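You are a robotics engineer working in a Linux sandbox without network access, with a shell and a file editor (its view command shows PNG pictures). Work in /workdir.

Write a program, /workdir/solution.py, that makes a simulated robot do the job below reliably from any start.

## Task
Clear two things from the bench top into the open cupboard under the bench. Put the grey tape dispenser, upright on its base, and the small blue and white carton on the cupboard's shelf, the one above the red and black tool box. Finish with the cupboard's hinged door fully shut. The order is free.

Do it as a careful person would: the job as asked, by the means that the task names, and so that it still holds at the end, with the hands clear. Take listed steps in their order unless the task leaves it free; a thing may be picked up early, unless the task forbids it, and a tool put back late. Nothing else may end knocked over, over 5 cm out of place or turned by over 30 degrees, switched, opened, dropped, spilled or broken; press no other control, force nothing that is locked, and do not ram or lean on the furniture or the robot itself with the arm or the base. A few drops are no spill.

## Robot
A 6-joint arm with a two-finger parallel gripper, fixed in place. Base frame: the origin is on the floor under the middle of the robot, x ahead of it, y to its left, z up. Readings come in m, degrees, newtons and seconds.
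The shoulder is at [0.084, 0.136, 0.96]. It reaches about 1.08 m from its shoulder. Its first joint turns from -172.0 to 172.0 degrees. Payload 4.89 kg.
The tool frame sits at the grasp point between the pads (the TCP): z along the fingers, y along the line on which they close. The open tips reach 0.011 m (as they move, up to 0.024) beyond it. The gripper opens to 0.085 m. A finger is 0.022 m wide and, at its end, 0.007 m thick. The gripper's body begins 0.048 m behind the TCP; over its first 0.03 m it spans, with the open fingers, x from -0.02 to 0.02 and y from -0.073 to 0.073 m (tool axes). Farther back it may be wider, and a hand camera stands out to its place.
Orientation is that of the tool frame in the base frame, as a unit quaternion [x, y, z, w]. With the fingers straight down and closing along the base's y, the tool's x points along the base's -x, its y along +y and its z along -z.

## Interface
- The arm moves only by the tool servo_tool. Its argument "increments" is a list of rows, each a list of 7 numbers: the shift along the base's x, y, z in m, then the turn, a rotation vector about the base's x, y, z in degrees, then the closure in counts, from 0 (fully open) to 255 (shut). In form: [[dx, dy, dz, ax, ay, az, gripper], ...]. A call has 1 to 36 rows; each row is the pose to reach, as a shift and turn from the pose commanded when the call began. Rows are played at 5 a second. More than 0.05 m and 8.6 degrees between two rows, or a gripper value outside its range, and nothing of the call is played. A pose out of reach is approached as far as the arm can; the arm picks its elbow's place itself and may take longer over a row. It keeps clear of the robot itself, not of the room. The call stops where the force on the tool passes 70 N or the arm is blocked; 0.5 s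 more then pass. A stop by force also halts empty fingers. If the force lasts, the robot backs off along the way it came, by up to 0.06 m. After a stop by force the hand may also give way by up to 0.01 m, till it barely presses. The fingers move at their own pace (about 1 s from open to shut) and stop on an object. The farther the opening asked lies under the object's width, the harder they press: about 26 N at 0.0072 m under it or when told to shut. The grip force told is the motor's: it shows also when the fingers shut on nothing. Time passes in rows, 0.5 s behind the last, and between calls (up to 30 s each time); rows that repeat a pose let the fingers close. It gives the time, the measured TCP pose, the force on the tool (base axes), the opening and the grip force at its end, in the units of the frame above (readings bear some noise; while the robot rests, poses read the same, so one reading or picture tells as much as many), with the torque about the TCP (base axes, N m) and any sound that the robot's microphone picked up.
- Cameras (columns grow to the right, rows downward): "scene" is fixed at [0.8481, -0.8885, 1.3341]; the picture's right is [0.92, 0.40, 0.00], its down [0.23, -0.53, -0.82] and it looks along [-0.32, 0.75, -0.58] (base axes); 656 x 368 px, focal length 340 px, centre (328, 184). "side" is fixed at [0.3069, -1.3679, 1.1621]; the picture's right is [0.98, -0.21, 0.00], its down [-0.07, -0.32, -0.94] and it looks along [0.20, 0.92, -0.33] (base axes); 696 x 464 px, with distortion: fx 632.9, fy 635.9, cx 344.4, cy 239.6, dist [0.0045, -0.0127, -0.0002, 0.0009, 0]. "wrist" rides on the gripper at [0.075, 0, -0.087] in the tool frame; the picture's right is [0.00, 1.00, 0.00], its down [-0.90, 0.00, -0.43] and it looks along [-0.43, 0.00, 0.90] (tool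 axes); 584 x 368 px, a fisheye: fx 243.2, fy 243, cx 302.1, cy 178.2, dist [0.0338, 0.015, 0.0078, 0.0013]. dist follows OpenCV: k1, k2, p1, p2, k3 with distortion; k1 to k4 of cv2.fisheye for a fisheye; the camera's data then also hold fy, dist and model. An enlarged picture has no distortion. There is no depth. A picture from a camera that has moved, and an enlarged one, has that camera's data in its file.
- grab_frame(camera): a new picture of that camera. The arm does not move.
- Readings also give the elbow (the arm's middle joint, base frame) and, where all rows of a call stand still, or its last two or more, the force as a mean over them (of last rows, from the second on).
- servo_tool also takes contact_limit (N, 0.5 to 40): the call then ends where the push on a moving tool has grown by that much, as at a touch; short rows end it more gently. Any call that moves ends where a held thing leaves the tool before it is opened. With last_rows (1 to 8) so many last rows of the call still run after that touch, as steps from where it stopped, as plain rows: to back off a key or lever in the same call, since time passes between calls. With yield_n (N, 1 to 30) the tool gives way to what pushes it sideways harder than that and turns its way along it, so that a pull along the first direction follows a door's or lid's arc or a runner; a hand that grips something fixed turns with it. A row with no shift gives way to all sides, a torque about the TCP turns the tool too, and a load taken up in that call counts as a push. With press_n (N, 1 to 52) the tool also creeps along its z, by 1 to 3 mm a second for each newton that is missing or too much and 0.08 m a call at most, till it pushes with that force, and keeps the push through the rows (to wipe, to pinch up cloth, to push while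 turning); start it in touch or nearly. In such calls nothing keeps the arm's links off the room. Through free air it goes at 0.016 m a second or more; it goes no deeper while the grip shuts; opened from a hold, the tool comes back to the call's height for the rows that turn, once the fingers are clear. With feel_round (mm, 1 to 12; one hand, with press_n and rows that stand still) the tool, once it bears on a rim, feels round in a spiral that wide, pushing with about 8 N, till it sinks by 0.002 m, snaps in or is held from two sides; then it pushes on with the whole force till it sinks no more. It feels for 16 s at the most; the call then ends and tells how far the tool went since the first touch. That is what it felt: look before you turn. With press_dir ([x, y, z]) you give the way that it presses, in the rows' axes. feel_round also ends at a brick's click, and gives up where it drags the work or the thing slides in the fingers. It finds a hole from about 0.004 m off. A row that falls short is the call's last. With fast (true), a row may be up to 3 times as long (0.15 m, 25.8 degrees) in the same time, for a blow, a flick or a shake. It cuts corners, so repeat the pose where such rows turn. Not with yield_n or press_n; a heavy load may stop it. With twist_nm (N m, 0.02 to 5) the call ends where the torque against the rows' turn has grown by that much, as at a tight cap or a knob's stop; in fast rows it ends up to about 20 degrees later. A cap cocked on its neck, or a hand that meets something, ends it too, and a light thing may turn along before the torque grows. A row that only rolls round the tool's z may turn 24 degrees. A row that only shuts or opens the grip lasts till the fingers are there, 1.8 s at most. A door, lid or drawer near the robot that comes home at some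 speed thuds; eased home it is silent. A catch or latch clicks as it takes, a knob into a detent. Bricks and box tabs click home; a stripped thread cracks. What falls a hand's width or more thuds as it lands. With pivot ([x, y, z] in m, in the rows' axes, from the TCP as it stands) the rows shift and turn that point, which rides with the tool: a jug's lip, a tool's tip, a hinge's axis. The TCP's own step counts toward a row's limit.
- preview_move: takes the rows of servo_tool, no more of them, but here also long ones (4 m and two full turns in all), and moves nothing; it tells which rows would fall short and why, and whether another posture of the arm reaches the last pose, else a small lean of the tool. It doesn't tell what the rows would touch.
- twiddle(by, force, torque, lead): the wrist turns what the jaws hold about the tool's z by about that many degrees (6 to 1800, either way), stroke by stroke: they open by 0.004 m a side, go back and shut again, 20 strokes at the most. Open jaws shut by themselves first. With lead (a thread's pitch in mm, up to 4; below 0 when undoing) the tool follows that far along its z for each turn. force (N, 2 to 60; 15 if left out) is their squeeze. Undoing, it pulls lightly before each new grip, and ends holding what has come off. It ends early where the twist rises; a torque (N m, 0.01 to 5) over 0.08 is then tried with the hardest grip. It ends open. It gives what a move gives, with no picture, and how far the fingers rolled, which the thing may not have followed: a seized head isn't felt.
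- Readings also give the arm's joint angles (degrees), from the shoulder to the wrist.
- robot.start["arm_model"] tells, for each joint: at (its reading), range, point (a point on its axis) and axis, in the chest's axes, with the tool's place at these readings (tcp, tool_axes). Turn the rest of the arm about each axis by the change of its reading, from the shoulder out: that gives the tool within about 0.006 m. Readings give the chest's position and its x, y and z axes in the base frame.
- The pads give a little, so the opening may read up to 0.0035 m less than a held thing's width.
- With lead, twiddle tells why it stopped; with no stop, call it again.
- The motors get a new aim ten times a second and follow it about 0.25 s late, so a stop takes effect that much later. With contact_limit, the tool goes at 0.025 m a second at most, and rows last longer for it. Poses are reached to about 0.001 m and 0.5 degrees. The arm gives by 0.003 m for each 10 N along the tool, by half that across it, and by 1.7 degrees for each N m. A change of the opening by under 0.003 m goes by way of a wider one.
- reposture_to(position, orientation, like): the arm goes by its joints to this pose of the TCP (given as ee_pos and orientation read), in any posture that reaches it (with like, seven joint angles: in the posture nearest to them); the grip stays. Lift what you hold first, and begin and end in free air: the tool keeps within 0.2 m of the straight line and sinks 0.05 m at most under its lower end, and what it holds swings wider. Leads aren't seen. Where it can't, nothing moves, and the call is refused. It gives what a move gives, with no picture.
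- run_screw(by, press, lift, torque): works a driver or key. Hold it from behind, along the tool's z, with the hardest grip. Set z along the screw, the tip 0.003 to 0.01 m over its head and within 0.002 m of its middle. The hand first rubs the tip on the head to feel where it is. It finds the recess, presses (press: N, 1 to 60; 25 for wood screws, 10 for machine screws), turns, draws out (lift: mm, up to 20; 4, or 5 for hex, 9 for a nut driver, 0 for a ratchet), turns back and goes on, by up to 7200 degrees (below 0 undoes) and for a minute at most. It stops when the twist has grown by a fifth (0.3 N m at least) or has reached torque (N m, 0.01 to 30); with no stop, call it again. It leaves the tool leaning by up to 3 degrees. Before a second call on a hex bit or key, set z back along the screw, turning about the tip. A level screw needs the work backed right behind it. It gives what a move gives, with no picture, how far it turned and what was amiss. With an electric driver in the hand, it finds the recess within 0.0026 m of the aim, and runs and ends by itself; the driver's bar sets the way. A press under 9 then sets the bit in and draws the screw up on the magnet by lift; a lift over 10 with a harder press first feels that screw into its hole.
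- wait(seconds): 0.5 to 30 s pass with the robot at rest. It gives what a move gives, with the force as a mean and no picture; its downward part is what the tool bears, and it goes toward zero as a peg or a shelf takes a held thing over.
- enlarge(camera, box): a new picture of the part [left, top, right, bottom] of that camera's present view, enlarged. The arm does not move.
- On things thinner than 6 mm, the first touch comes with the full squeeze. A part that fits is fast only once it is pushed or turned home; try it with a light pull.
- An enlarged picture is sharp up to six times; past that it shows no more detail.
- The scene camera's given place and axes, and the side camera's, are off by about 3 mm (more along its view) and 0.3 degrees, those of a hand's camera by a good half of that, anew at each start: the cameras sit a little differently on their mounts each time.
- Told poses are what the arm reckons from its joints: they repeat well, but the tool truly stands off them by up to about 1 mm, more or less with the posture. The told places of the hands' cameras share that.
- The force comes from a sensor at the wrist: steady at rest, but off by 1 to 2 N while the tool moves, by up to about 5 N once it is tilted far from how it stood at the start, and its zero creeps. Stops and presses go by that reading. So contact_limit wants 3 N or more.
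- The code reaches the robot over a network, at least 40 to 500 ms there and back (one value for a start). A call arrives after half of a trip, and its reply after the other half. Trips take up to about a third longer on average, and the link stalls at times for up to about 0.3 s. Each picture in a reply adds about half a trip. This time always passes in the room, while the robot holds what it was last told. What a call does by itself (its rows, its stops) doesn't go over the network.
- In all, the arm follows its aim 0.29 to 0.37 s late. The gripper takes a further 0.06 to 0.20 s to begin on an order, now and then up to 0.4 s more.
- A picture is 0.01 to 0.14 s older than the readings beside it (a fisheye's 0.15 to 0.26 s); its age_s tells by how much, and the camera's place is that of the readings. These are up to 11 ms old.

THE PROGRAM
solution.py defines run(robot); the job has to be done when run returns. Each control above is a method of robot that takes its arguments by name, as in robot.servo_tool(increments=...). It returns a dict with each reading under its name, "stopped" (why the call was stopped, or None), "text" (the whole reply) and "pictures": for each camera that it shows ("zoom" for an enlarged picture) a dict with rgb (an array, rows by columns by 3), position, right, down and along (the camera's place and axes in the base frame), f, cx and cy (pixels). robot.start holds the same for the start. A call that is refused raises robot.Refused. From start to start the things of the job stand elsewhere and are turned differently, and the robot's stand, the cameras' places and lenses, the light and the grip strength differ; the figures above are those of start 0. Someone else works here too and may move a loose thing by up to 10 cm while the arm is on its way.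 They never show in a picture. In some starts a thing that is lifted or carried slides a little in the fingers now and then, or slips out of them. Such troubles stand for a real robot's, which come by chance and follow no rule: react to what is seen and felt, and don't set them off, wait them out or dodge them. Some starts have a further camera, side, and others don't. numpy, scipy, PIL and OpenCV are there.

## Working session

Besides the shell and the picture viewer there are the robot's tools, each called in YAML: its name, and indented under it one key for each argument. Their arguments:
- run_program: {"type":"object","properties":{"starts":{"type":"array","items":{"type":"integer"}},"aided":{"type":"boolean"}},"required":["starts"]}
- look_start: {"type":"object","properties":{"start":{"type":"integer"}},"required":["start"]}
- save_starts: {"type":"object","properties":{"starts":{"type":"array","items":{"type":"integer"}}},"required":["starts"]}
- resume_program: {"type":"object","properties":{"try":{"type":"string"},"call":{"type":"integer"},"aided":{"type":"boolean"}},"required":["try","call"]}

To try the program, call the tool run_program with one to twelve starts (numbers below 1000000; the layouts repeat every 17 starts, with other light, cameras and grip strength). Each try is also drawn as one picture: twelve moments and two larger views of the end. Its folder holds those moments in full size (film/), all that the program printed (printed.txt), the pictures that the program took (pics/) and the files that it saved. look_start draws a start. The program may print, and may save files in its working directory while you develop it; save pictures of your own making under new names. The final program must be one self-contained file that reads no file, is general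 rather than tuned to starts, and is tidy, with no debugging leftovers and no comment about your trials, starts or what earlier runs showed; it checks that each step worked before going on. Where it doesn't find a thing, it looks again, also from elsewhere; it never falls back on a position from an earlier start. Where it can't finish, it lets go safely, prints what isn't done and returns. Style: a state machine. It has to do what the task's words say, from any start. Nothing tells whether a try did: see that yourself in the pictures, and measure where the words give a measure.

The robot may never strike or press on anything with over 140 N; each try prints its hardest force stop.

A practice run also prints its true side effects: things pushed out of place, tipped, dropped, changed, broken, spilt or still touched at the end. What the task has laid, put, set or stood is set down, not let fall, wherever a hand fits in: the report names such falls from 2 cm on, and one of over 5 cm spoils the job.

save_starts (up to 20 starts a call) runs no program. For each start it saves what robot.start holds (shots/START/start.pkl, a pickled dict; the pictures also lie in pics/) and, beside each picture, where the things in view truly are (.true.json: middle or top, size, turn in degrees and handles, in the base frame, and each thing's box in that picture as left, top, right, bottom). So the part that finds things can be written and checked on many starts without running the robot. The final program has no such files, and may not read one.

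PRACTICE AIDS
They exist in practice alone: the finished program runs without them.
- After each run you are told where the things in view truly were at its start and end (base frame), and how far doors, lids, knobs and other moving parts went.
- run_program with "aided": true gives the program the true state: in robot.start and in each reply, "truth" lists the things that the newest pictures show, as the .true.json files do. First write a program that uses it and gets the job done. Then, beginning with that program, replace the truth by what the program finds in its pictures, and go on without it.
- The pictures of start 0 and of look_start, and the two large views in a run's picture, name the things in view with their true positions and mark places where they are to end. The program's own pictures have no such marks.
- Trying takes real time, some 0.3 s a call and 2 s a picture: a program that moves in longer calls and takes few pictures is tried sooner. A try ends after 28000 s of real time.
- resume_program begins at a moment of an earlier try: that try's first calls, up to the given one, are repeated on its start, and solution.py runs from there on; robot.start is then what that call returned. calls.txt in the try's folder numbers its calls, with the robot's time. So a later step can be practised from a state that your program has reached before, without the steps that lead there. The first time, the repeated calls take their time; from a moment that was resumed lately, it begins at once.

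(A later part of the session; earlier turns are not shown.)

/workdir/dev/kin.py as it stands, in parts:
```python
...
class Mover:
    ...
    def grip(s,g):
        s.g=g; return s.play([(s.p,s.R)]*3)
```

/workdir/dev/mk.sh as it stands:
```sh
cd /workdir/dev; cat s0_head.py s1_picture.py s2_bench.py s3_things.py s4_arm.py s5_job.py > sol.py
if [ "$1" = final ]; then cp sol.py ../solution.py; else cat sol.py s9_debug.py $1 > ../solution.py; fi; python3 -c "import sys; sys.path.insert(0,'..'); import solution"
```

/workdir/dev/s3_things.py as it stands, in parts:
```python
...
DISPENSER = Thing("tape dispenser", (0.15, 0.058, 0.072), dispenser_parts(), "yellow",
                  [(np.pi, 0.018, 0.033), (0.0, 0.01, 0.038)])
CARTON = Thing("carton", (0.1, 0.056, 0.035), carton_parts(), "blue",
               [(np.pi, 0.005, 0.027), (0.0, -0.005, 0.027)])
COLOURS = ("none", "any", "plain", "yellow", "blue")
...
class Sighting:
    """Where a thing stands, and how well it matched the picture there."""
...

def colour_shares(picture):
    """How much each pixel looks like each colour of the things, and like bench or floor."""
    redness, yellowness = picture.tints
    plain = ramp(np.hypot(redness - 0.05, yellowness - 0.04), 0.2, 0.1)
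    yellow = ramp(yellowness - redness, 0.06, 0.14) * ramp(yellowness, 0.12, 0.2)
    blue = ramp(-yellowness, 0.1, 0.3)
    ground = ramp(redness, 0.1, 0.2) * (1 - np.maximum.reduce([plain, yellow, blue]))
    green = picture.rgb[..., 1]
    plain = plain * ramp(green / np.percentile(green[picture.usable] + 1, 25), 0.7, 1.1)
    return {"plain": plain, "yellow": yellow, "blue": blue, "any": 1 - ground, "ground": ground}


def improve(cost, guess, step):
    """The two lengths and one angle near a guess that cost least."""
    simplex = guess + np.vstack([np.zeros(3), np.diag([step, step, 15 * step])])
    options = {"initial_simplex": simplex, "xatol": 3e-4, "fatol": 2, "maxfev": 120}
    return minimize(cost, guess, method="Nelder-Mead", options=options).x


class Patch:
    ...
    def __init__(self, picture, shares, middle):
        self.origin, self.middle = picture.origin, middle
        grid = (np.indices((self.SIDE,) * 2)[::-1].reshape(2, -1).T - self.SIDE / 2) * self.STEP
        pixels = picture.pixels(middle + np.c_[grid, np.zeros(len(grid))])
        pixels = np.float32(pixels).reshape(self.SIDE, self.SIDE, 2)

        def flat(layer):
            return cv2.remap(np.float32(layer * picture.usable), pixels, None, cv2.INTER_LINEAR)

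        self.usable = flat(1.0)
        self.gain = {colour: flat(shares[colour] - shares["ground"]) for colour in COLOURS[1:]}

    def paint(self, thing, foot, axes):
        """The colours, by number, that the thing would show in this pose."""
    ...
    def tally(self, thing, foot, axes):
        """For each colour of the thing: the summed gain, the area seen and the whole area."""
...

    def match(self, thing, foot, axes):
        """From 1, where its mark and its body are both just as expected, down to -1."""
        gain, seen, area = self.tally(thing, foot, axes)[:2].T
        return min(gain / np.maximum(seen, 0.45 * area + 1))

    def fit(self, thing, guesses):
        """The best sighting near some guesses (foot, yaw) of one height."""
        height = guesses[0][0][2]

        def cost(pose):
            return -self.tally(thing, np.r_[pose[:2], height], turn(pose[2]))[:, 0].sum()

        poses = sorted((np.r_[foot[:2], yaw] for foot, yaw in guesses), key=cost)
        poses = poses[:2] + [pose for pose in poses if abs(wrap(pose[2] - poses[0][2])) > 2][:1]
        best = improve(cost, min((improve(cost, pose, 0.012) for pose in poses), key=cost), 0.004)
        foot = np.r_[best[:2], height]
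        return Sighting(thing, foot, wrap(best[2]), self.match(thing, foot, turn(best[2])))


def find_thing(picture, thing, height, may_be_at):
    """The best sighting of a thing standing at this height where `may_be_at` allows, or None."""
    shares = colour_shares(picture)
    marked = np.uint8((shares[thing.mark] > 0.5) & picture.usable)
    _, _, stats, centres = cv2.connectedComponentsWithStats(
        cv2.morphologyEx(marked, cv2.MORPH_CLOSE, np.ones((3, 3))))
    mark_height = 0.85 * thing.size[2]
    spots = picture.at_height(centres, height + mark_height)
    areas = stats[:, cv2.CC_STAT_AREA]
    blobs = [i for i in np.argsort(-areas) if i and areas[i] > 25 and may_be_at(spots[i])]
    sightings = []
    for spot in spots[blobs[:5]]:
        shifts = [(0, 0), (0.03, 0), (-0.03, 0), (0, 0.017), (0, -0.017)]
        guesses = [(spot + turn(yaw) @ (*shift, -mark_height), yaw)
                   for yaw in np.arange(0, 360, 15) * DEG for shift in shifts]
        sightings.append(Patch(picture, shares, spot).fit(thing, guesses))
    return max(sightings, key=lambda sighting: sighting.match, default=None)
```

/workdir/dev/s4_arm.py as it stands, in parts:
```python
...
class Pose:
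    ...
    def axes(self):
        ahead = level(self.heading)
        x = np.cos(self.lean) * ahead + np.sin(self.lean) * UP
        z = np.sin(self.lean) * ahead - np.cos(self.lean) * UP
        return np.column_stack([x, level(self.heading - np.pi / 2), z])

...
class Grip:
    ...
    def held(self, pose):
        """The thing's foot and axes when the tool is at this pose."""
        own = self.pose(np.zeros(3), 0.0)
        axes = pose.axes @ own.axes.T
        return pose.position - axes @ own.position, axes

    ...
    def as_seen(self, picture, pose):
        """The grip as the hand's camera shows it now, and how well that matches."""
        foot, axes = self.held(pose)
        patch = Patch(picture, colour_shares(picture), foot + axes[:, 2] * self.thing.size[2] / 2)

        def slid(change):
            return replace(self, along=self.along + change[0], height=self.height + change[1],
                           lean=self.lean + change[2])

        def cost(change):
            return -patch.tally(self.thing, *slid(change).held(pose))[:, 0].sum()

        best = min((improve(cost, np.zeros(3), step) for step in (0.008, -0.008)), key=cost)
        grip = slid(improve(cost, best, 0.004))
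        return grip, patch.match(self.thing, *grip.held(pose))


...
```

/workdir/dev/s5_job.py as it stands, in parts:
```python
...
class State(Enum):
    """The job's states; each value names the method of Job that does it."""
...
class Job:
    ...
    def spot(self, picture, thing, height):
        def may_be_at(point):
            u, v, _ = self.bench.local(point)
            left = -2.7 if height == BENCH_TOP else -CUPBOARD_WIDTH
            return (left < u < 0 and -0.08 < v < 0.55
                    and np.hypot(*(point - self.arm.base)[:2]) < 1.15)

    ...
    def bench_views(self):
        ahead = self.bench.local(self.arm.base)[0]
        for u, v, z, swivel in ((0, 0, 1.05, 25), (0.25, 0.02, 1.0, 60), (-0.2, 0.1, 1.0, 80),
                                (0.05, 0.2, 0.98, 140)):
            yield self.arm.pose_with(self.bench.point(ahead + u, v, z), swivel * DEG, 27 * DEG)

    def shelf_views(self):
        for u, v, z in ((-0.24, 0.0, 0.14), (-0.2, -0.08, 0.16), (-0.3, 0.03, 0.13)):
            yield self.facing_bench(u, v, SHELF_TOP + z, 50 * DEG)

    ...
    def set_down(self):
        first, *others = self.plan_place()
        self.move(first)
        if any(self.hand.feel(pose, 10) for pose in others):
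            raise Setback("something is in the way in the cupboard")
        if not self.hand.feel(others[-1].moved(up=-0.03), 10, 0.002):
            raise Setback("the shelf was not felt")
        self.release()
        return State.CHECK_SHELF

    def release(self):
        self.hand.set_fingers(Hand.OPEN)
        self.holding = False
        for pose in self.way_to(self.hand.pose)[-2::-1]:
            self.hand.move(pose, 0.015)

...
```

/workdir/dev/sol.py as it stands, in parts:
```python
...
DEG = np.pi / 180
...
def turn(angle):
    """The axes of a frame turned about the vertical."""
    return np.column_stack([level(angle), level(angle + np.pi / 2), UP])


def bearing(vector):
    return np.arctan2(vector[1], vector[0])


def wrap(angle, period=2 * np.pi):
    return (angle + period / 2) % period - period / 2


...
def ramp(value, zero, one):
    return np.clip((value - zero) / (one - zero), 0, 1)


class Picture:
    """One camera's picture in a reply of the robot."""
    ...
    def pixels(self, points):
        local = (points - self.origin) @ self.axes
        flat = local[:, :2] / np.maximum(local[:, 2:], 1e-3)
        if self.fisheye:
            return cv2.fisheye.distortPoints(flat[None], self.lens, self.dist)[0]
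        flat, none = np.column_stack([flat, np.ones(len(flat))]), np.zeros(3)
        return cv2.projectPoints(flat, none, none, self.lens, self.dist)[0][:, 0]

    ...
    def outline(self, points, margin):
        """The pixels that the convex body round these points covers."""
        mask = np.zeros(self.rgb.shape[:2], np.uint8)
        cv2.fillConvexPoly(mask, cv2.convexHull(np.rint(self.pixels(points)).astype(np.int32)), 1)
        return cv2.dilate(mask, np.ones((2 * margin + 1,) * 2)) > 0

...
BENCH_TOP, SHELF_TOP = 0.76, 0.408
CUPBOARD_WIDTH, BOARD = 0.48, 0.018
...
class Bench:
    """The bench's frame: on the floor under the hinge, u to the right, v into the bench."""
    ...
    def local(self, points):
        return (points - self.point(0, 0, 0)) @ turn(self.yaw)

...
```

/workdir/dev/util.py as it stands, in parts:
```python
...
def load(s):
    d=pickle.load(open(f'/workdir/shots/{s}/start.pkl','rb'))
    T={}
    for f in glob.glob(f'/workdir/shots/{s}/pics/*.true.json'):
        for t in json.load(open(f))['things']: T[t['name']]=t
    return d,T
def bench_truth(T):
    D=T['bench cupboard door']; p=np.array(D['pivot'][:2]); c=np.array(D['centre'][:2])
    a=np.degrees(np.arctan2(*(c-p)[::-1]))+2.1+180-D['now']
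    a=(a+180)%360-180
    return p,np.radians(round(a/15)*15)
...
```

```bash
cd /workdir/dev; sed -n '1,85p' ../runs/008_start0/log.txt | cut -c1-190; cat > mont.py <<'EOF'
import sys,pickle,numpy as np,cv2
from PIL import Image
ims=[]
for a in sys.argv[1:]:
    run,sel=a.split(':'); P=pickle.load(open(f'/workdir/runs/{run}/pics.pkl','rb'))
    idx=[int(i) for i in sel.split(',')] if sel[0].isdigit() else [i for i,p in enumerate(P) if p['state'] in sel.split(',')]
    for i in idx:
        im=cv2.resize(list(P[i]['pictures'].values())[0]['rgb'],(467,294),interpolation=cv2.INTER_AREA); cv2.putText(im,f"{run} #{i} {P[i]['state']}",(5,15),0,.45,(0,255,0)); ims.append(im)
n=min(3,len(ims))
while len(ims)%n: ims.append(ims[0]*0)
Image.fromarray(np.vstack([np.hstack(ims[i:i+n]) for i in range(0,len(ims),n)])).save('/tmp/a.png')
EOF
python3 mont.py 008_start0:4,5,6,7,8,9,10,11,12
```

```text
FIND_BENCH
  2 pic#0  <tape [0.651, 0.453, 0.796] yaw 43.0 tilt 0> <spar [0.459, 0.551, 0.777] yaw -19.0 tilt 0>
  4 pic#1 
   = find_bench 0.9495 -0.1400 -44.98 door 88.9 0.98
  5 t13.0 r32  [ 0.469 -0.197  1.02 ] F[0.4, 0.3, -0.1] w0.0853 g0.1   
  7 pic#2 
  8 t18.8 r14  [ 0.751 -0.055  1.02 ] F[0.2, -0.2, -0.2] w0.0853 g0.0   
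  10 pic#3 
   = refine_bench 0.9482 -0.1395 -44.96 door 88.9 0.67
FIND_THINGS
  11 t29.1 r20  [0.434 0.374 1.05 ] F[0.6, -0.3, -0.2] w0.0853 g0.0   
  13 pic#4 
   = find_thing tape dispenser [0.651 0.45  0.76 ] yaw 41.5 match 0.91
   = find_thing carton [0.461 0.549 0.76 ] yaw -18.8 match 0.88
APPROACH
  14 t35.5 r9  [0.611 0.414 0.94 ] F[1.1, 0.2, -0.5] w0.0853 g0.0   
  15 t37.5 r5  [0.61  0.414 0.875] F[0.7, -0.1, -0.3] w0.0853 g0.0   
  17 pic#5 
   = find_thing tape dispenser [0.651 0.45  0.76 ] yaw 42.6 match 0.67
GRASP
  18 t46.1 r21 8 [0.658 0.457 0.798] F[0.6, -0.4, -0.2] w0.0853 g0.1    <tape rel [-8  2 -2] tilt 0 yaw 1 z 0.76>
  20 pic#6  <tape rel [-8  2 -2] tilt 0 yaw 1 z 0.76>
   = as_seen facing 0 along 0.0103 h 0.0401 lean 39.0 0.85
  21 t50.7 r4  [0.658 0.458 0.799] F[-3.7, 0.2, 1.1] w0.0581 g25.7    <tape rel [-9  0 -3] tilt 0 yaw -1 z 0.76>
LIFT
  22 t53.0 r6  [0.658 0.457 0.862] F[1.1, -0.3, -6.9] w0.0581 g25.3    <tape rel [-8  0 -2] tilt 0 yaw -1 z 0.824>
  24 pic#7  <tape rel [-8  0 -2] tilt 0 yaw -1 z 0.824>
   = as_seen facing 0 along 0.0090 h 0.0377 lean -10.4 0.30
CARRY
  25 t60.3 r21  [0.778 0.115 0.863] F[0.7, 0.1, -6.4] w0.0581 g25.9    <tape rel [-9  0 -3] tilt 0 yaw 0 z 0.824>
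  26 t64.2 r14  [ 0.701 -0.091  0.863] F[0.8, -0.2, -6.5] w0.0581 g25.1    <tape rel [-9  0 -2] tilt 0 yaw -0 z 0.824>
  27 t68.8 r18  [ 0.7   -0.09   0.538] F[1.1, -0.7, -6.6] w0.0581 g25.5    <tape rel [-9  0 -3] tilt 0 yaw 0 z 0.499>
  28 t72.0 r11  [0.849 0.002 0.521] F[0.9, -0.3, -6.3] w0.0581 g25.6    <tape rel [-9  0 -3] tilt 0 yaw -0 z 0.482>
  30 pic#8  <tape rel [-9  0 -3] tilt 0 yaw -0 z 0.482>
   = as_seen facing 0 along 0.0148 h 0.0387 lean 46.9 0.34
SET_DOWN
  31 t79.4 r21 10 [0.912 0.065 0.472] F[0.5, -0.2, -6.5] w0.0581 g26.3    <tape rel [-9  0 -3] tilt 0 yaw 0 z 0.433>
  32 t82.7 r11 10 [0.948 0.102 0.462] F[0.7, -0.6, -6.7] w0.0581 g25.5    <tape rel [-8  1 -2] tilt 0 yaw 0 z 0.423>
  33 t86.0 r16 10 [0.948 0.101 0.447] F[1.0, 0.5, -5.0] w0.0581 g25.7 stopped in row 13: the force on the tool changed by as much    <tape rel [-8  0 -3] tilt 0 yaw -0 z 0.408>
  34 t87.8 r4  [0.948 0.101 0.447] F[0.8, -0.2, -0.6] w0.0853 g0.0    <tape rel [-9  1 -3] tilt 0 yaw 0 z 0.408>
  35 t89.8 r5  [0.941 0.093 0.458] F[0.7, -0.1, -0.5] w0.0853 g0.0    <tape rel [  1   1 -14] tilt 0 yaw 0 z 0.408>
  36 t92.0 r6  [0.913 0.066 0.469] F[0.6, -0.3, -0.2] w0.0853 g0.1    <tape rel [ 40   1 -25] tilt 0 yaw 0 z 0.408>
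  37 t95.4 r12  [0.849 0.002 0.522] F[0.5, 0.1, -0.5] w0.0853 g0.0   
CHECK_SHELF
  38 t97.5 r5  [0.779 0.03  0.548] F[0.9, -0.3, -0.6] w0.0853 g0.0   
  40 pic#9 
   = find_thing tape dispenser [0.533 0.242 0.408] yaw 73.5 match 0.52
FIND_THINGS
  41 t104.2 r8  [ 0.701 -0.09   0.538] F[0.5, -0.5, -0.2] w0.0853 g0.0   
  42 t108.2 r15  [ 0.701 -0.09   0.94 ] F[0.8, -0.2, -1.0] w0.0853 g0.0   
  43 t113.4 r21  [0.433 0.374 1.05 ] F[0.8, -0.6, -0.2] w0.0853 g0.1   
  45 pic#10 
   = find_thing tape dispenser [0.299 1.13  0.76 ] yaw -59.4 match 0.22
   = find_thing carton [0.461 0.549 0.76 ] yaw -18.7 match 0.88
  46 t120.4 r11  [0.625 0.212 1.   ] F[0.4, -0.2, -0.2] w0.0853 g0.1   
  48 pic#11 
   = find_thing tape dispenser [0.998 0.41  0.76 ] yaw -45.9 match 0.10
  49 t127.4 r18  [0.363 0.586 0.999] F[0.1, 0.1, -0.9] w0.0853 g0.1   
  51 pic#12 
   = find_thing tape dispenser [0.682 1.071 0.76 ] yaw 143.3 match 0.28
  52 t133.6 r12  [0.61 0.48 0.98] F[-0.8, -0.1, -0.8] w0.0853 g0.0   
  54 pic#13 
   = find_thing tape dispenser [0.442 1.02  0.76 ] yaw -129.8 match 0.31
  55 t144.3 r29  [ 0.701 -0.09   0.94 ] F[0.6, -0.2, -0.6] w0.0853 g0.0   
  56 t148.4 r15  [ 0.701 -0.091  0.538] F[0.9, -0.4, 0.1] w0.0853 g0.0   
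  57 t151.0 r8  [0.778 0.03  0.548] F[0.8, -0.8, -0.5] w0.0853 g0.1   
  59 pic#14 
   = find_thing tape dispenser [0.538 0.223 0.408] yaw 66.3 match 0.49
APPROACH
  60 t157.8 r12  [0.486 0.104 0.521] F[1.0, -0.5, -0.5] w0.0853 g0.0   
  62 pic#15 
   = find_thing tape dispenser [0.943 0.093 0.408] yaw 44.0 match 0.29
!! Setback('the tape dispenser is not where it was')
RECOVER
  63 t161.9 r4  [0.486 0.104 0.521] F[0.7, -0.4, -0.9] w0.0853 g0.0   
  64 t163.9 r5  [0.482 0.095 0.532] F[0.7, 0.3, -0.8] w0.0853 g0.1   
  65 t166.2 r6  [0.467 0.058 0.543] F[0.8, 0.0, -0.9] w0.0853 g0.0   
  66 t168.8 r12  [0.444 0.007 0.576] F[0.9, -0.3, -1.2] w0.0853 g0.2   
FIND_THINGS
  67 t172.3 r12  [ 0.701 -0.091  0.538] F[0.3, -0.5, -0.2] w0.0853 g0.0   
  68 t176.3 r15  [ 0.701 -0.09   0.941] F[0.7, -0.2, -1.2] w0.0853 g0.1   
  69 t181.5 r21  [0.433 0.374 1.05 ] F[0.5, -0.2, -0.2] w0.0853 g0.0   
  71 pic#16 
   = find_thing tape dispenser [0.3   1.129 0.76 ] yaw -58.6 match 0.24
   = find_thing carton [0.46  0.549 0.76 ] yaw -18.4 match 0.89
```

View /tmp/a.png

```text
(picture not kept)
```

```bash
cd /workdir/dev; python3 - <<'EOF'
s=open('s3_things.py').read()
a=s.index("def colour_shares");b=s.index("def improve")
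s=s[:a]+'''def colour_shares(picture):
    """How much each pixel looks like each colour of the things, and like bench or floor."""
    redness, yellowness = picture.tints
    plain = ramp(np.hypot(redness - 0.06, yellowness - 0.05), 0.22, 0.11)
    yellow = ramp(yellowness - redness, 0.06, 0.14) * ramp(yellowness, 0.12, 0.2)
    blue = ramp(-yellowness, 0.1, 0.3)
    ground = ramp(redness, 0.1, 0.2) * (1 - np.maximum.reduce([plain, yellow, blue]))
    green = picture.rgb[..., 1]
    glare = 0.8 * ramp(green, 215, 245) * (1 - ground)
    plain = plain * ramp(green / np.percentile(green[picture.usable] + 1, 25), 0.6, 1.0)
    return {"plain": plain, "yellow": yellow, "blue": blue, "any": 1 - ground,
            "ground": ground, "glare": glare}


'''+s[b:]
s=s.replace('''        self.usable = flat(1.0)
        self.gain = {colour: flat(shares[colour] - shares["ground"]) for colour in COLOURS[1:]}
''','''        self.usable, self.ground = flat(1.0), flat(shares["ground"])
        self.gain = {colour: flat(np.maximum(shares[colour], shares["glare"])) - self.ground
                     for colour in COLOURS[1:]}
''')
s=s.replace('''        """From 1, where its mark and its body are both just as expected, down to -1."""
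        gain, seen, area = self.tally(thing, foot, axes)[:2].T
        return min(gain / np.maximum(seen, 0.45 * area + 1))
''','''        """From 1, where its mark and its body are both just as expected, down to -1."""
        gain, seen, area = self.tally(thing, foot, axes)[:2].T
        return min(gain / np.maximum(seen, least_seen * area + 1))

    def clear_round(self, thing, foot, axes):
        """The share of bare bench in a ring round the thing's outline."""
        canvas = self.paint(thing, foot, axes)
        inner, outer = (cv2.dilate(canvas, np.ones((size, size))) > 0 for size in (5, 15))
        ring = outer & ~inner
        return self.ground[ring].sum() / (self.usable[ring].sum() + 1)
''').replace("def match(self, thing, foot, axes):","def match(self, thing, foot, axes, least_seen):")
s=s.replace('''        return Sighting(thing, foot, wrap(best[2]), self.match(thing, foot, turn(best[2])))
''','''        axes = turn(best[2])
        match = self.match(thing, foot, axes, 0.6) * ramp(self.clear_round(thing, foot, axes), 0, 0.6)
        return Sighting(thing, foot, wrap(best[2]), match)
''')
s=s.replace("    return max(sightings, key=lambda sighting: sighting.match, default=None)","""    return max((sighting for sighting in sightings if may_be_at(sighting.foot)),
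               key=lambda sighting: sighting.match, default=None)""")
open('s3_things.py','w').write(s)
s=open('s4_arm.py').read()
s=s.replace("patch.match(self.thing, *grip.held(pose))","patch.match(self.thing, *grip.held(pose), 0.15)")
open('s4_arm.py','w').write(s)
s=open('s5_job.py').read()
s=s.replace('''            left = -2.7 if height == BENCH_TOP else -CUPBOARD_WIDTH
            return (left < u < 0 and -0.08 < v < 0.55
''','''            left, front = (-2.7, -0.06) if height == BENCH_TOP else (-CUPBOARD_WIDTH, 0.02)
            return (left < u < 0 and front < v < 0.5
''')
s=s.replace("((0, 0, 1.05, 25), (0.25, 0.02, 1.0, 60), (-0.2, 0.1, 1.0, 80),","((0, 0.07, 1.04, 25), (0.2, 0.08, 1.0, 50), (-0.15, 0.1, 1.0, 60),")
s=s.replace("((-0.24, 0.0, 0.14), (-0.2, -0.08, 0.16), (-0.3, 0.03, 0.13))","((-0.24, 0.04, 0.125), (-0.19, -0.03, 0.15), (-0.3, 0.02, 0.125))")
s=s.replace('''        self.release()
        return State.CHECK_SHELF''','''        foot, axes = self.grip.held(self.hand.pose)
        self.seen[self.thing] = Sighting(self.thing, np.r_[foot[:2], SHELF_TOP], bearing(axes[:, 0]))
        self.release()
        return State.CHECK_SHELF''')
open('s5_job.py','w').write(s)
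EOF
bash mk.sh
cat > t3.py <<'EOF'
import sys,pickle,glob,os
os.environ['OMP_NUM_THREADS']='1'
from sol import *; from util import bench_truth
from multiprocessing import Pool
N={DISPENSER:'tape dispenser',CARTON:'spare parts carton'}
def f(run):
    P=pickle.load(open(run+'/pics.pkl','rb')); out=[]
    if 'truth' not in P[0]: return out
    T={t['name']:t for p in P[3::-1] for t in p['truth']}; p,yaw=bench_truth(T); b=Bench(*p,yaw,0)
    for i,r in enumerate(P):
        if 'wrist' not in r['pictures'] or r['state'] not in('FIND_THINGS','APPROACH','CHECK_SHELF'): continue
        pic=Picture(r,'wrist'); h=BENCH_TOP if r['ee_pos'][2]>.75 else SHELF_TOP
        def ok(x):
            u,v,_=b.local(x); l,fr=(-2.7,-.06) if h>.5 else(-.48,.02); return l<u<0 and fr<v<.5 and np.hypot(x[0]-.06,x[1])<1.15
        T.update({t['name']:t for t in r['truth']})
        for th in N:
            t=T.get(N[th]); here=t and abs(t['foot_top_z'][0]-h)<.02
            vis=0
            if here:
                c=np.array(t['centre']); px=pic.pixels(c+(np.random.rand(200,3)-.5)*th.size@turn(t['yaw']*DEG).T).astype(int)
                k=(px>=0).all(1)&(px<[584,368]).all(1); vis=pic.usable[px[k,1],px[k,0]].sum()/200
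            s=find_thing(pic,th,h,ok)
            e=np.r_[np.hypot(*(s.foot-c)[:2])*1000,abs(wrap(s.yaw-t['yaw']*DEG))/DEG] if s and here else np.array([999,999])
            out.append((os.path.basename(run),i,r['state'],th.name,h,round(vis,2),round(float(s.match),2) if s else 0,*e.round(1)))
    return out
if __name__=='__main__':
    runs=[r for a in sys.argv[1:] for r in sorted(glob.glob('/workdir/runs/'+a)) if os.path.exists(r+'/pics.pkl')]
    R=sum(Pool(2).map(f,runs),[])
    for n in('tape dispenser','carton'):
        for h in(BENCH_TOP,SHELF_TOP):
            A=[r for r in R if r[3]==n and r[4]==h]; V=[r for r in A if r[5]>.85]; F=[r for r in A if r[7]>15 or r[8]>15]
            if V: print(n,h,len(V),'match',np.percentile([r[6] for r in V],[0,5,50]).round(2),'mm',np.percentile([r[7] for r in V],[50,95,100]).round(1),'deg',np.percentile([r[8] for r in V],[50,95,100]).round(1))
            for r in sorted(V,key=lambda r:r[6])[:3]: print('   low ',*r)
            for r in sorted(F,key=lambda r:-r[6])[:3]: print('   false',*r)
EOF
python3 t3.py '008*'; grep -o "rel \[[^>]*" ../runs/008_start9/log.txt | uniq -c | head -30 | paste - - -
```

```text
tape dispenser 0.76 6 match [0.78 0.8  0.88] mm [2.  3.1 3.1] deg [0.2 0.6 0.6]
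   low  008_start9 5 APPROACH tape dispenser 0.76 1.0 0.78 2.0 0.1
   low  008_start0 5 APPROACH tape dispenser 0.76 1.0 0.86 3.0 0.5
   low  008_start9 7 APPROACH tape dispenser 0.76 1.0 0.87 2.1 0.2
   false 008_start9 14 FIND_THINGS tape dispenser 0.76 0 0.46 999 999
   false 008_start9 19 FIND_THINGS tape dispenser 0.76 0 0.41 999 999
   false 008_start0 13 FIND_THINGS tape dispenser 0.76 0 0.28 999 999
tape dispenser 0.408 8 match [0.76 0.76 0.8 ] mm [2.5 4.5 5. ] deg [0.4 1.4 1.4]
   low  008_start9 22 FIND_THINGS tape dispenser 0.408 1.0 0.76 5.0 0.3
   low  008_start0 21 FIND_THINGS tape dispenser 0.408 1.0 0.77 2.2 0.3
   low  008_start9 11 CHECK_SHELF tape dispenser 0.408 1.0 0.78 3.2 0.1
carton 0.76 21 match [0.64 0.68 0.89] mm [1.7 3.9 4.2] deg [0.4 0.7 1.3]
   low  008_start9 23 APPROACH carton 0.76 1.0 0.64 1.5 0.4
   low  008_start9 18 FIND_THINGS carton 0.76 1.0 0.68 1.9 0.7
   low  008_start9 13 FIND_THINGS carton 0.76 1.0 0.75 1.6 0.6
   false 008_start9 14 FIND_THINGS carton 0.76 0.0 0 999 999
   false 008_start9 19 FIND_THINGS carton 0.76 0.0 0 999 999
   false 008_start0 9 CHECK_SHELF carton 0.408 0 0 999 999
   false 008_start0 14 FIND_THINGS carton 0.408 0 0 999 999
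   false 008_start0 15 APPROACH carton 0.408 0 0 999 999
      3 rel [20  0  3] tilt 0 yaw 0 z 0.76	      2 rel [20  0  3] tilt 0 yaw 0 z 0.824	      1 rel [21  0  3] tilt 0 yaw -0 z 0.825
      1 rel [20  0  4] tilt 0 yaw -0 z 0.825	      1 rel [20  0  3] tilt 0 yaw -0 z 0.505	      2 rel [20  0  3] tilt 0 yaw -0 z 0.482
      1 rel [20  0  3] tilt 0 yaw -0 z 0.434	      1 rel [20  0  3] tilt 0 yaw -0 z 0.424	      2 rel [20  0  3] tilt 0 yaw -0 z 0.408
      1 rel [30 -1 -8] tilt 0 yaw -0 z 0.408	      1 rel [ 70   0 -19] tilt 0 yaw -0 z 0.408	      1 rel [  6  -1 -10] tilt 0 yaw -1 z 0.76
      1 rel [  7  -1 -10] tilt 0 yaw -1 z 0.76	      1 rel [  7   0 -11] tilt 0 yaw -1 z 0.76	      1 rel [  6   0 -16] tilt 3 yaw 0 z 0.815
      1 rel [  6   0 -16] tilt 3 yaw 0 z 0.816	      1 rel [  6   0 -17] tilt 2 yaw -0 z 0.816	      1 rel [  6   0 -16] tilt 3 yaw -0 z 0.816
      1 rel [  6   0 -16] tilt 3 yaw -0 z 0.502	      1 rel [  7   0 -17] tilt 3 yaw -0 z 0.473	      1 rel [  6  -1 -17] tilt 3 yaw -0 z 0.473
      1 rel [  7   0 -16] tilt 3 yaw -0 z 0.447		
```

run_program:
  starts: [1,2,3,4,10,14]
  aided: true

```text
start 1: the program ran to its end; ended at 215 s after 110 calls; force stops 0; side effects: none; picture: runs/009_start1/film.png
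truly, at the start (base frame, m): tape dispenser middle [0.558, 0.371, 0.796], turned -143.0 degrees; bench cupboard shelf top [0.894, 0.152, 0.408], turned -45.0 degrees; spare parts carton middle [0.411, 0.554, 0.777], turned 39.0 degrees; bench cupboard door middle [0.732, -0.337, 0.408], turned to 90.0 degrees (shut 0.0, open 110.0)
truly, at the end (base frame, m): tape dispenser middle [0.902, 0.06, 0.444], turned -135.0 degrees; bench cupboard shelf top [0.894, 0.152, 0.408], turned -45.0 degrees; spare parts carton middle [0.411, 0.554, 0.777], turned 39.0 degrees; bench cupboard door middle [0.732, -0.337, 0.408], turned to 90.0 degrees (shut 0.0, open 110.0); charging plug middle [0.709, 0.313, 0.763], turned -45.0 degrees; spare battery middle [0.619, 0.605, 0.763], turned -45.0 degrees; spare battery middle [0.665, 0.559, 0.763], turned -45.0 degrees; spare battery middle [0.711, 0.513, 0.763], turned -45.0 degrees; phone with a flat battery middle [0.75, 0.453, 0.764], turned 135.0 degrees; charging cable middle [0.746, 0.232, 0.763]
truly, parts that move: bench cupboard door turns from 0 (shut) to 110 (open) degrees: 90 at the start, 90 to 90 on the way, 90 at the end; warming plate key slides from 0 (shut) to 2 (open) mm: -0 at the start, -0 to -0 on the way, -0 at the end; tool box lid turns from 0 (shut) to 105 (open) degrees: -0 at the start, -0 to -0 on the way, -0 at the end; left tool box catch turns from 0 (shut) to 100 (open) degrees: 0 at the start, 0 to 0 on the way, 0 at the end; pedal bin lid turns from 0 (shut) to 94 (open) degrees: -0 at the start, -0 to -0 on the way, -0 at the end
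APPROACH: no room for the arm's way
APPROACH: no room for the arm's way
APPROACH: no room for the arm's way
APPROACH: no room for the arm's way
APPROACH: no room for the arm's way
APPROACH: no room for the arm's way
APPROACH: no room for the arm's way
APPROACH: no room for the arm's way
APPROACH: no room for the arm's way
APPROACH: no room for the arm's way
APPROACH: no room for the arm's way
APPROACH: no room for the arm's way
APPROACH: no room for the arm's way
APPROACH: no room for the arm's way
Not done: the carton is not on the shelf; the door is not shut

start 2: the program ran to its end; ended at 250 s after 98 calls; force stops 0; side effects: none; picture: runs/009_start2/film.png
truly, at the start (base frame, m): tape dispenser middle [0.658, 0.414, 0.796], turned 64.0 degrees; bench cupboard shelf top [0.965, 0.152, 0.408], turned -45.0 degrees; spare parts carton middle [0.529, 0.621, 0.777], turned -6.0 degrees; bench cupboard door middle [0.803, -0.337, 0.408], turned to 90.0 degrees (shut 0.0, open 110.0); charging cable middle [0.816, 0.232, 0.763]
truly, at the end (base frame, m): tape dispenser middle [0.97, 0.064, 0.444], turned 45.0 degrees; spare parts carton middle [0.865, 0.171, 0.425], turned 45.0 degrees; bench cupboard door middle [0.815, 0.004, 0.408], turned to -0.0 degrees (shut 0.0, open 110.0); charging cable middle [0.816, 0.232, 0.763]
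truly, parts that move: bench cupboard door turns from 0 (shut) to 110 (open) degrees: 90 at the start, -0 to 90 on the way, -0 at the end; warming plate key slides from 0 (shut) to 2 (open) mm: -0 at the start, -0 to -0 on the way, -0 at the end; right tool box catch turns from 0 (shut) to 100 (open) degrees: 0 at the start, 0 to 0 on the way, 0 at the end; tool box lid turns from 0 (shut) to 105 (open) degrees: -0 at the start, -0 to -0 on the way, -0 at the end; left tool box catch turns from 0 (shut) to 100 (open) degrees: 0 at the start, 0 to 0 on the way, 0 at the end; pedal bin lid turns from 0 (shut) to 94 (open) degrees: -0 at the start, -0 to -0 on the way, -0 at the end
Done.

start 3: the program ran to its end; ended at 246 s after 94 calls; force stops 0; side effects: none; picture: runs/009_start3/film.png
truly, at the start (base frame, m): tape dispenser middle [0.623, 0.347, 0.796], turned 128.0 degrees; bench cupboard shelf top [0.894, 0.081, 0.408], turned -45.0 degrees; spare parts carton middle [0.303, 0.434, 0.777], turned 71.0 degrees; bench cupboard door middle [0.732, -0.408, 0.408], turned to 90.0 degrees (shut 0.0, open 110.0); charging plug middle [0.709, 0.243, 0.763], turned -45.0 degrees; charging cable middle [0.746, 0.161, 0.763]; spare battery middle [0.665, 0.488, 0.763], turned -45.0 degrees; spare battery middle [0.619, 0.534, 0.763], turned -45.0 degrees; spare battery middle [0.711, 0.442, 0.763], turned -45.0 degrees; phone with a flat battery middle [0.75, 0.382, 0.764], turned 135.0 degrees
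truly, at the end (base frame, m): tape dispenser middle [0.907, -0.008, 0.444], turned -135.0 degrees; spare parts carton middle [0.8, 0.096, 0.425], turned -135.0 degrees; bench cupboard door middle [0.745, -0.067, 0.408], turned to -0.0 degrees (shut 0.0, open 110.0); charging cable middle [0.746, 0.161, 0.763]
truly, parts that move: bench cupboard door turns from 0 (shut) to 110 (open) degrees: 90 at the start, -0 to 90 on the way, -0 at the end; warming plate key slides from 0 (shut) to 2 (open) mm: -0 at the start, -0 to -0 on the way, -0 at the end; tool box lid turns from 0 (shut) to 105 (open) degrees: -0 at the start, -0 to -0 on the way, -0 at the end; pedal bin lid turns from 0 (shut) to 94 (open) degrees: -0 at the start, -0 to -0 on the way, -0 at the end
Done.

start 4: the program ran to its end; ended at 262 s after 95 calls; force stops 0; side effects: none; picture: runs/009_start4/film.png
truly, at the start (base frame, m): tape dispenser middle [0.514, 0.175, 0.796], turned -57.0 degrees; bench cupboard shelf top [0.894, 0.082, 0.408], turned -45.0 degrees; spare parts carton middle [0.399, 0.53, 0.777], turned 68.0 degrees; bench cupboard door middle [0.732, -0.408, 0.408], turned to 90.0 degrees (shut 0.0, open 110.0); charging cable middle [0.746, 0.162, 0.763]; charging plug middle [0.709, 0.243, 0.763], turned -45.0 degrees
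truly, at the end (base frame, m): tape dispenser middle [0.905, -0.008, 0.444], turned -135.0 degrees; bench cupboard shelf top [0.894, 0.082, 0.408], turned -45.0 degrees; spare parts carton middle [0.797, 0.097, 0.425], turned -135.0 degrees; bench cupboard door middle [0.745, -0.067, 0.408], turned to -0.0 degrees (shut 0.0, open 110.0); charging cable middle [0.746, 0.162, 0.763]
truly, parts that move: bench cupboard door turns from 0 (shut) to 110 (open) degrees: 90 at the start, -0 to 90 on the way, -0 at the end; warming plate key slides from 0 (shut) to 2 (open) mm: -0 at the start, -0 to -0 on the way, -0 at the end; right tool box catch turns from 0 (shut) to 100 (open) degrees: 0 at the start, 0 to 0 on the way, 0 at the end; tool box lid turns from 0 (shut) to 105 (open) degrees: -0 at the start, -0 to -0 on the way, -0 at the end; left tool box catch turns from 0 (shut) to 100 (open) degrees: 0 at the start, 0 to 0 on the way, 0 at the end; pedal bin lid turns from 0 (shut) to 94 (open) degrees: -0 at the start, -0 to -0 on the way, -0 at the end
Done.

start 10: the program ran to its end; ended at 243 s after 90 calls; force stops 0; side effects: none; picture: runs/009_start10/film.png
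truly, at the start (base frame, m): tape dispenser middle [0.183, 0.514, 0.796], turned 79.0 degrees; bench cupboard shelf top [0.525, 0.69, 0.408], turned 0.0 degrees; spare parts carton middle [0.079, 0.669, 0.777], turned -66.0 degrees; bench cupboard door middle [0.756, 0.229, 0.408], turned to 90.0 degrees (shut 0.0, open 110.0)
truly, at the end (base frame, m): tape dispenser middle [0.598, 0.635, 0.444], turned -90.0 degrees; bench cupboard shelf top [0.525, 0.69, 0.408], turned 0.0 degrees; spare parts carton middle [0.448, 0.632, 0.425], turned -90.0 degrees; bench cupboard door middle [0.524, 0.479, 0.408], turned to -0.0 degrees (shut 0.0, open 110.0); charging cable middle [0.363, 0.641, 0.763]
truly, parts that move: bench cupboard door turns from 0 (shut) to 110 (open) degrees: 90 at the start, -0 to 90 on the way, -0 at the end; warming plate key slides from 0 (shut) to 2 (open) mm: -0 at the start, -0 to -0 on the way, -0 at the end; right tool box catch turns from 0 (shut) to 100 (open) degrees: 0 at the start, 0 to 0 on the way, 0 at the end; tool box lid turns from 0 (shut) to 105 (open) degrees: -0 at the start, -0 to -0 on the way, -0 at the end; left tool box catch turns from 0 (shut) to 100 (open) degrees: 0 at the start, 0 to 0 on the way, 0 at the end; pedal bin lid turns from 0 (shut) to 94 (open) degrees: -0 at the start, -0 to -0 on the way, -0 at the end
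Done.

start 14: the program ran to its end; ended at 247 s after 89 calls; force stops 0; side effects: none; picture: runs/009_start14/film.png
truly, at the start (base frame, m): tape dispenser middle [0.101, 0.609, 0.796], turned 5.0 degrees; bench cupboard shelf top [0.525, 0.74, 0.408], turned 0.0 degrees; spare parts carton middle [0.023, 0.733, 0.777], turned -25.0 degrees; bench cupboard door middle [0.756, 0.279, 0.408], turned to 90.0 degrees (shut 0.0, open 110.0)
truly, at the end (base frame, m): tape dispenser middle [0.597, 0.683, 0.444], turned -90.0 degrees; spare parts carton middle [0.447, 0.68, 0.425], turned -90.0 degrees; bench cupboard door middle [0.524, 0.529, 0.408], turned to -0.0 degrees (shut 0.0, open 110.0); charging cable middle [0.363, 0.691, 0.763]
truly, parts that move: bench cupboard door turns from 0 (shut) to 110 (open) degrees: 90 at the start, -0 to 90 on the way, -0 at the end; warming plate key slides from 0 (shut) to 2 (open) mm: -0 at the start, -0 to -0 on the way, -0 at the end; tool box lid turns from 0 (shut) to 105 (open) degrees: -0 at the start, -0 to -0 on the way, -0 at the end; left tool box catch turns from 0 (shut) to 100 (open) degrees: 0 at the start, 0 to 0 on the way, 0 at the end; pedal bin lid turns from 0 (shut) to 94 (open) degrees: -0 at the start, -0 to -0 on the way, -0 at the end
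Done.
```

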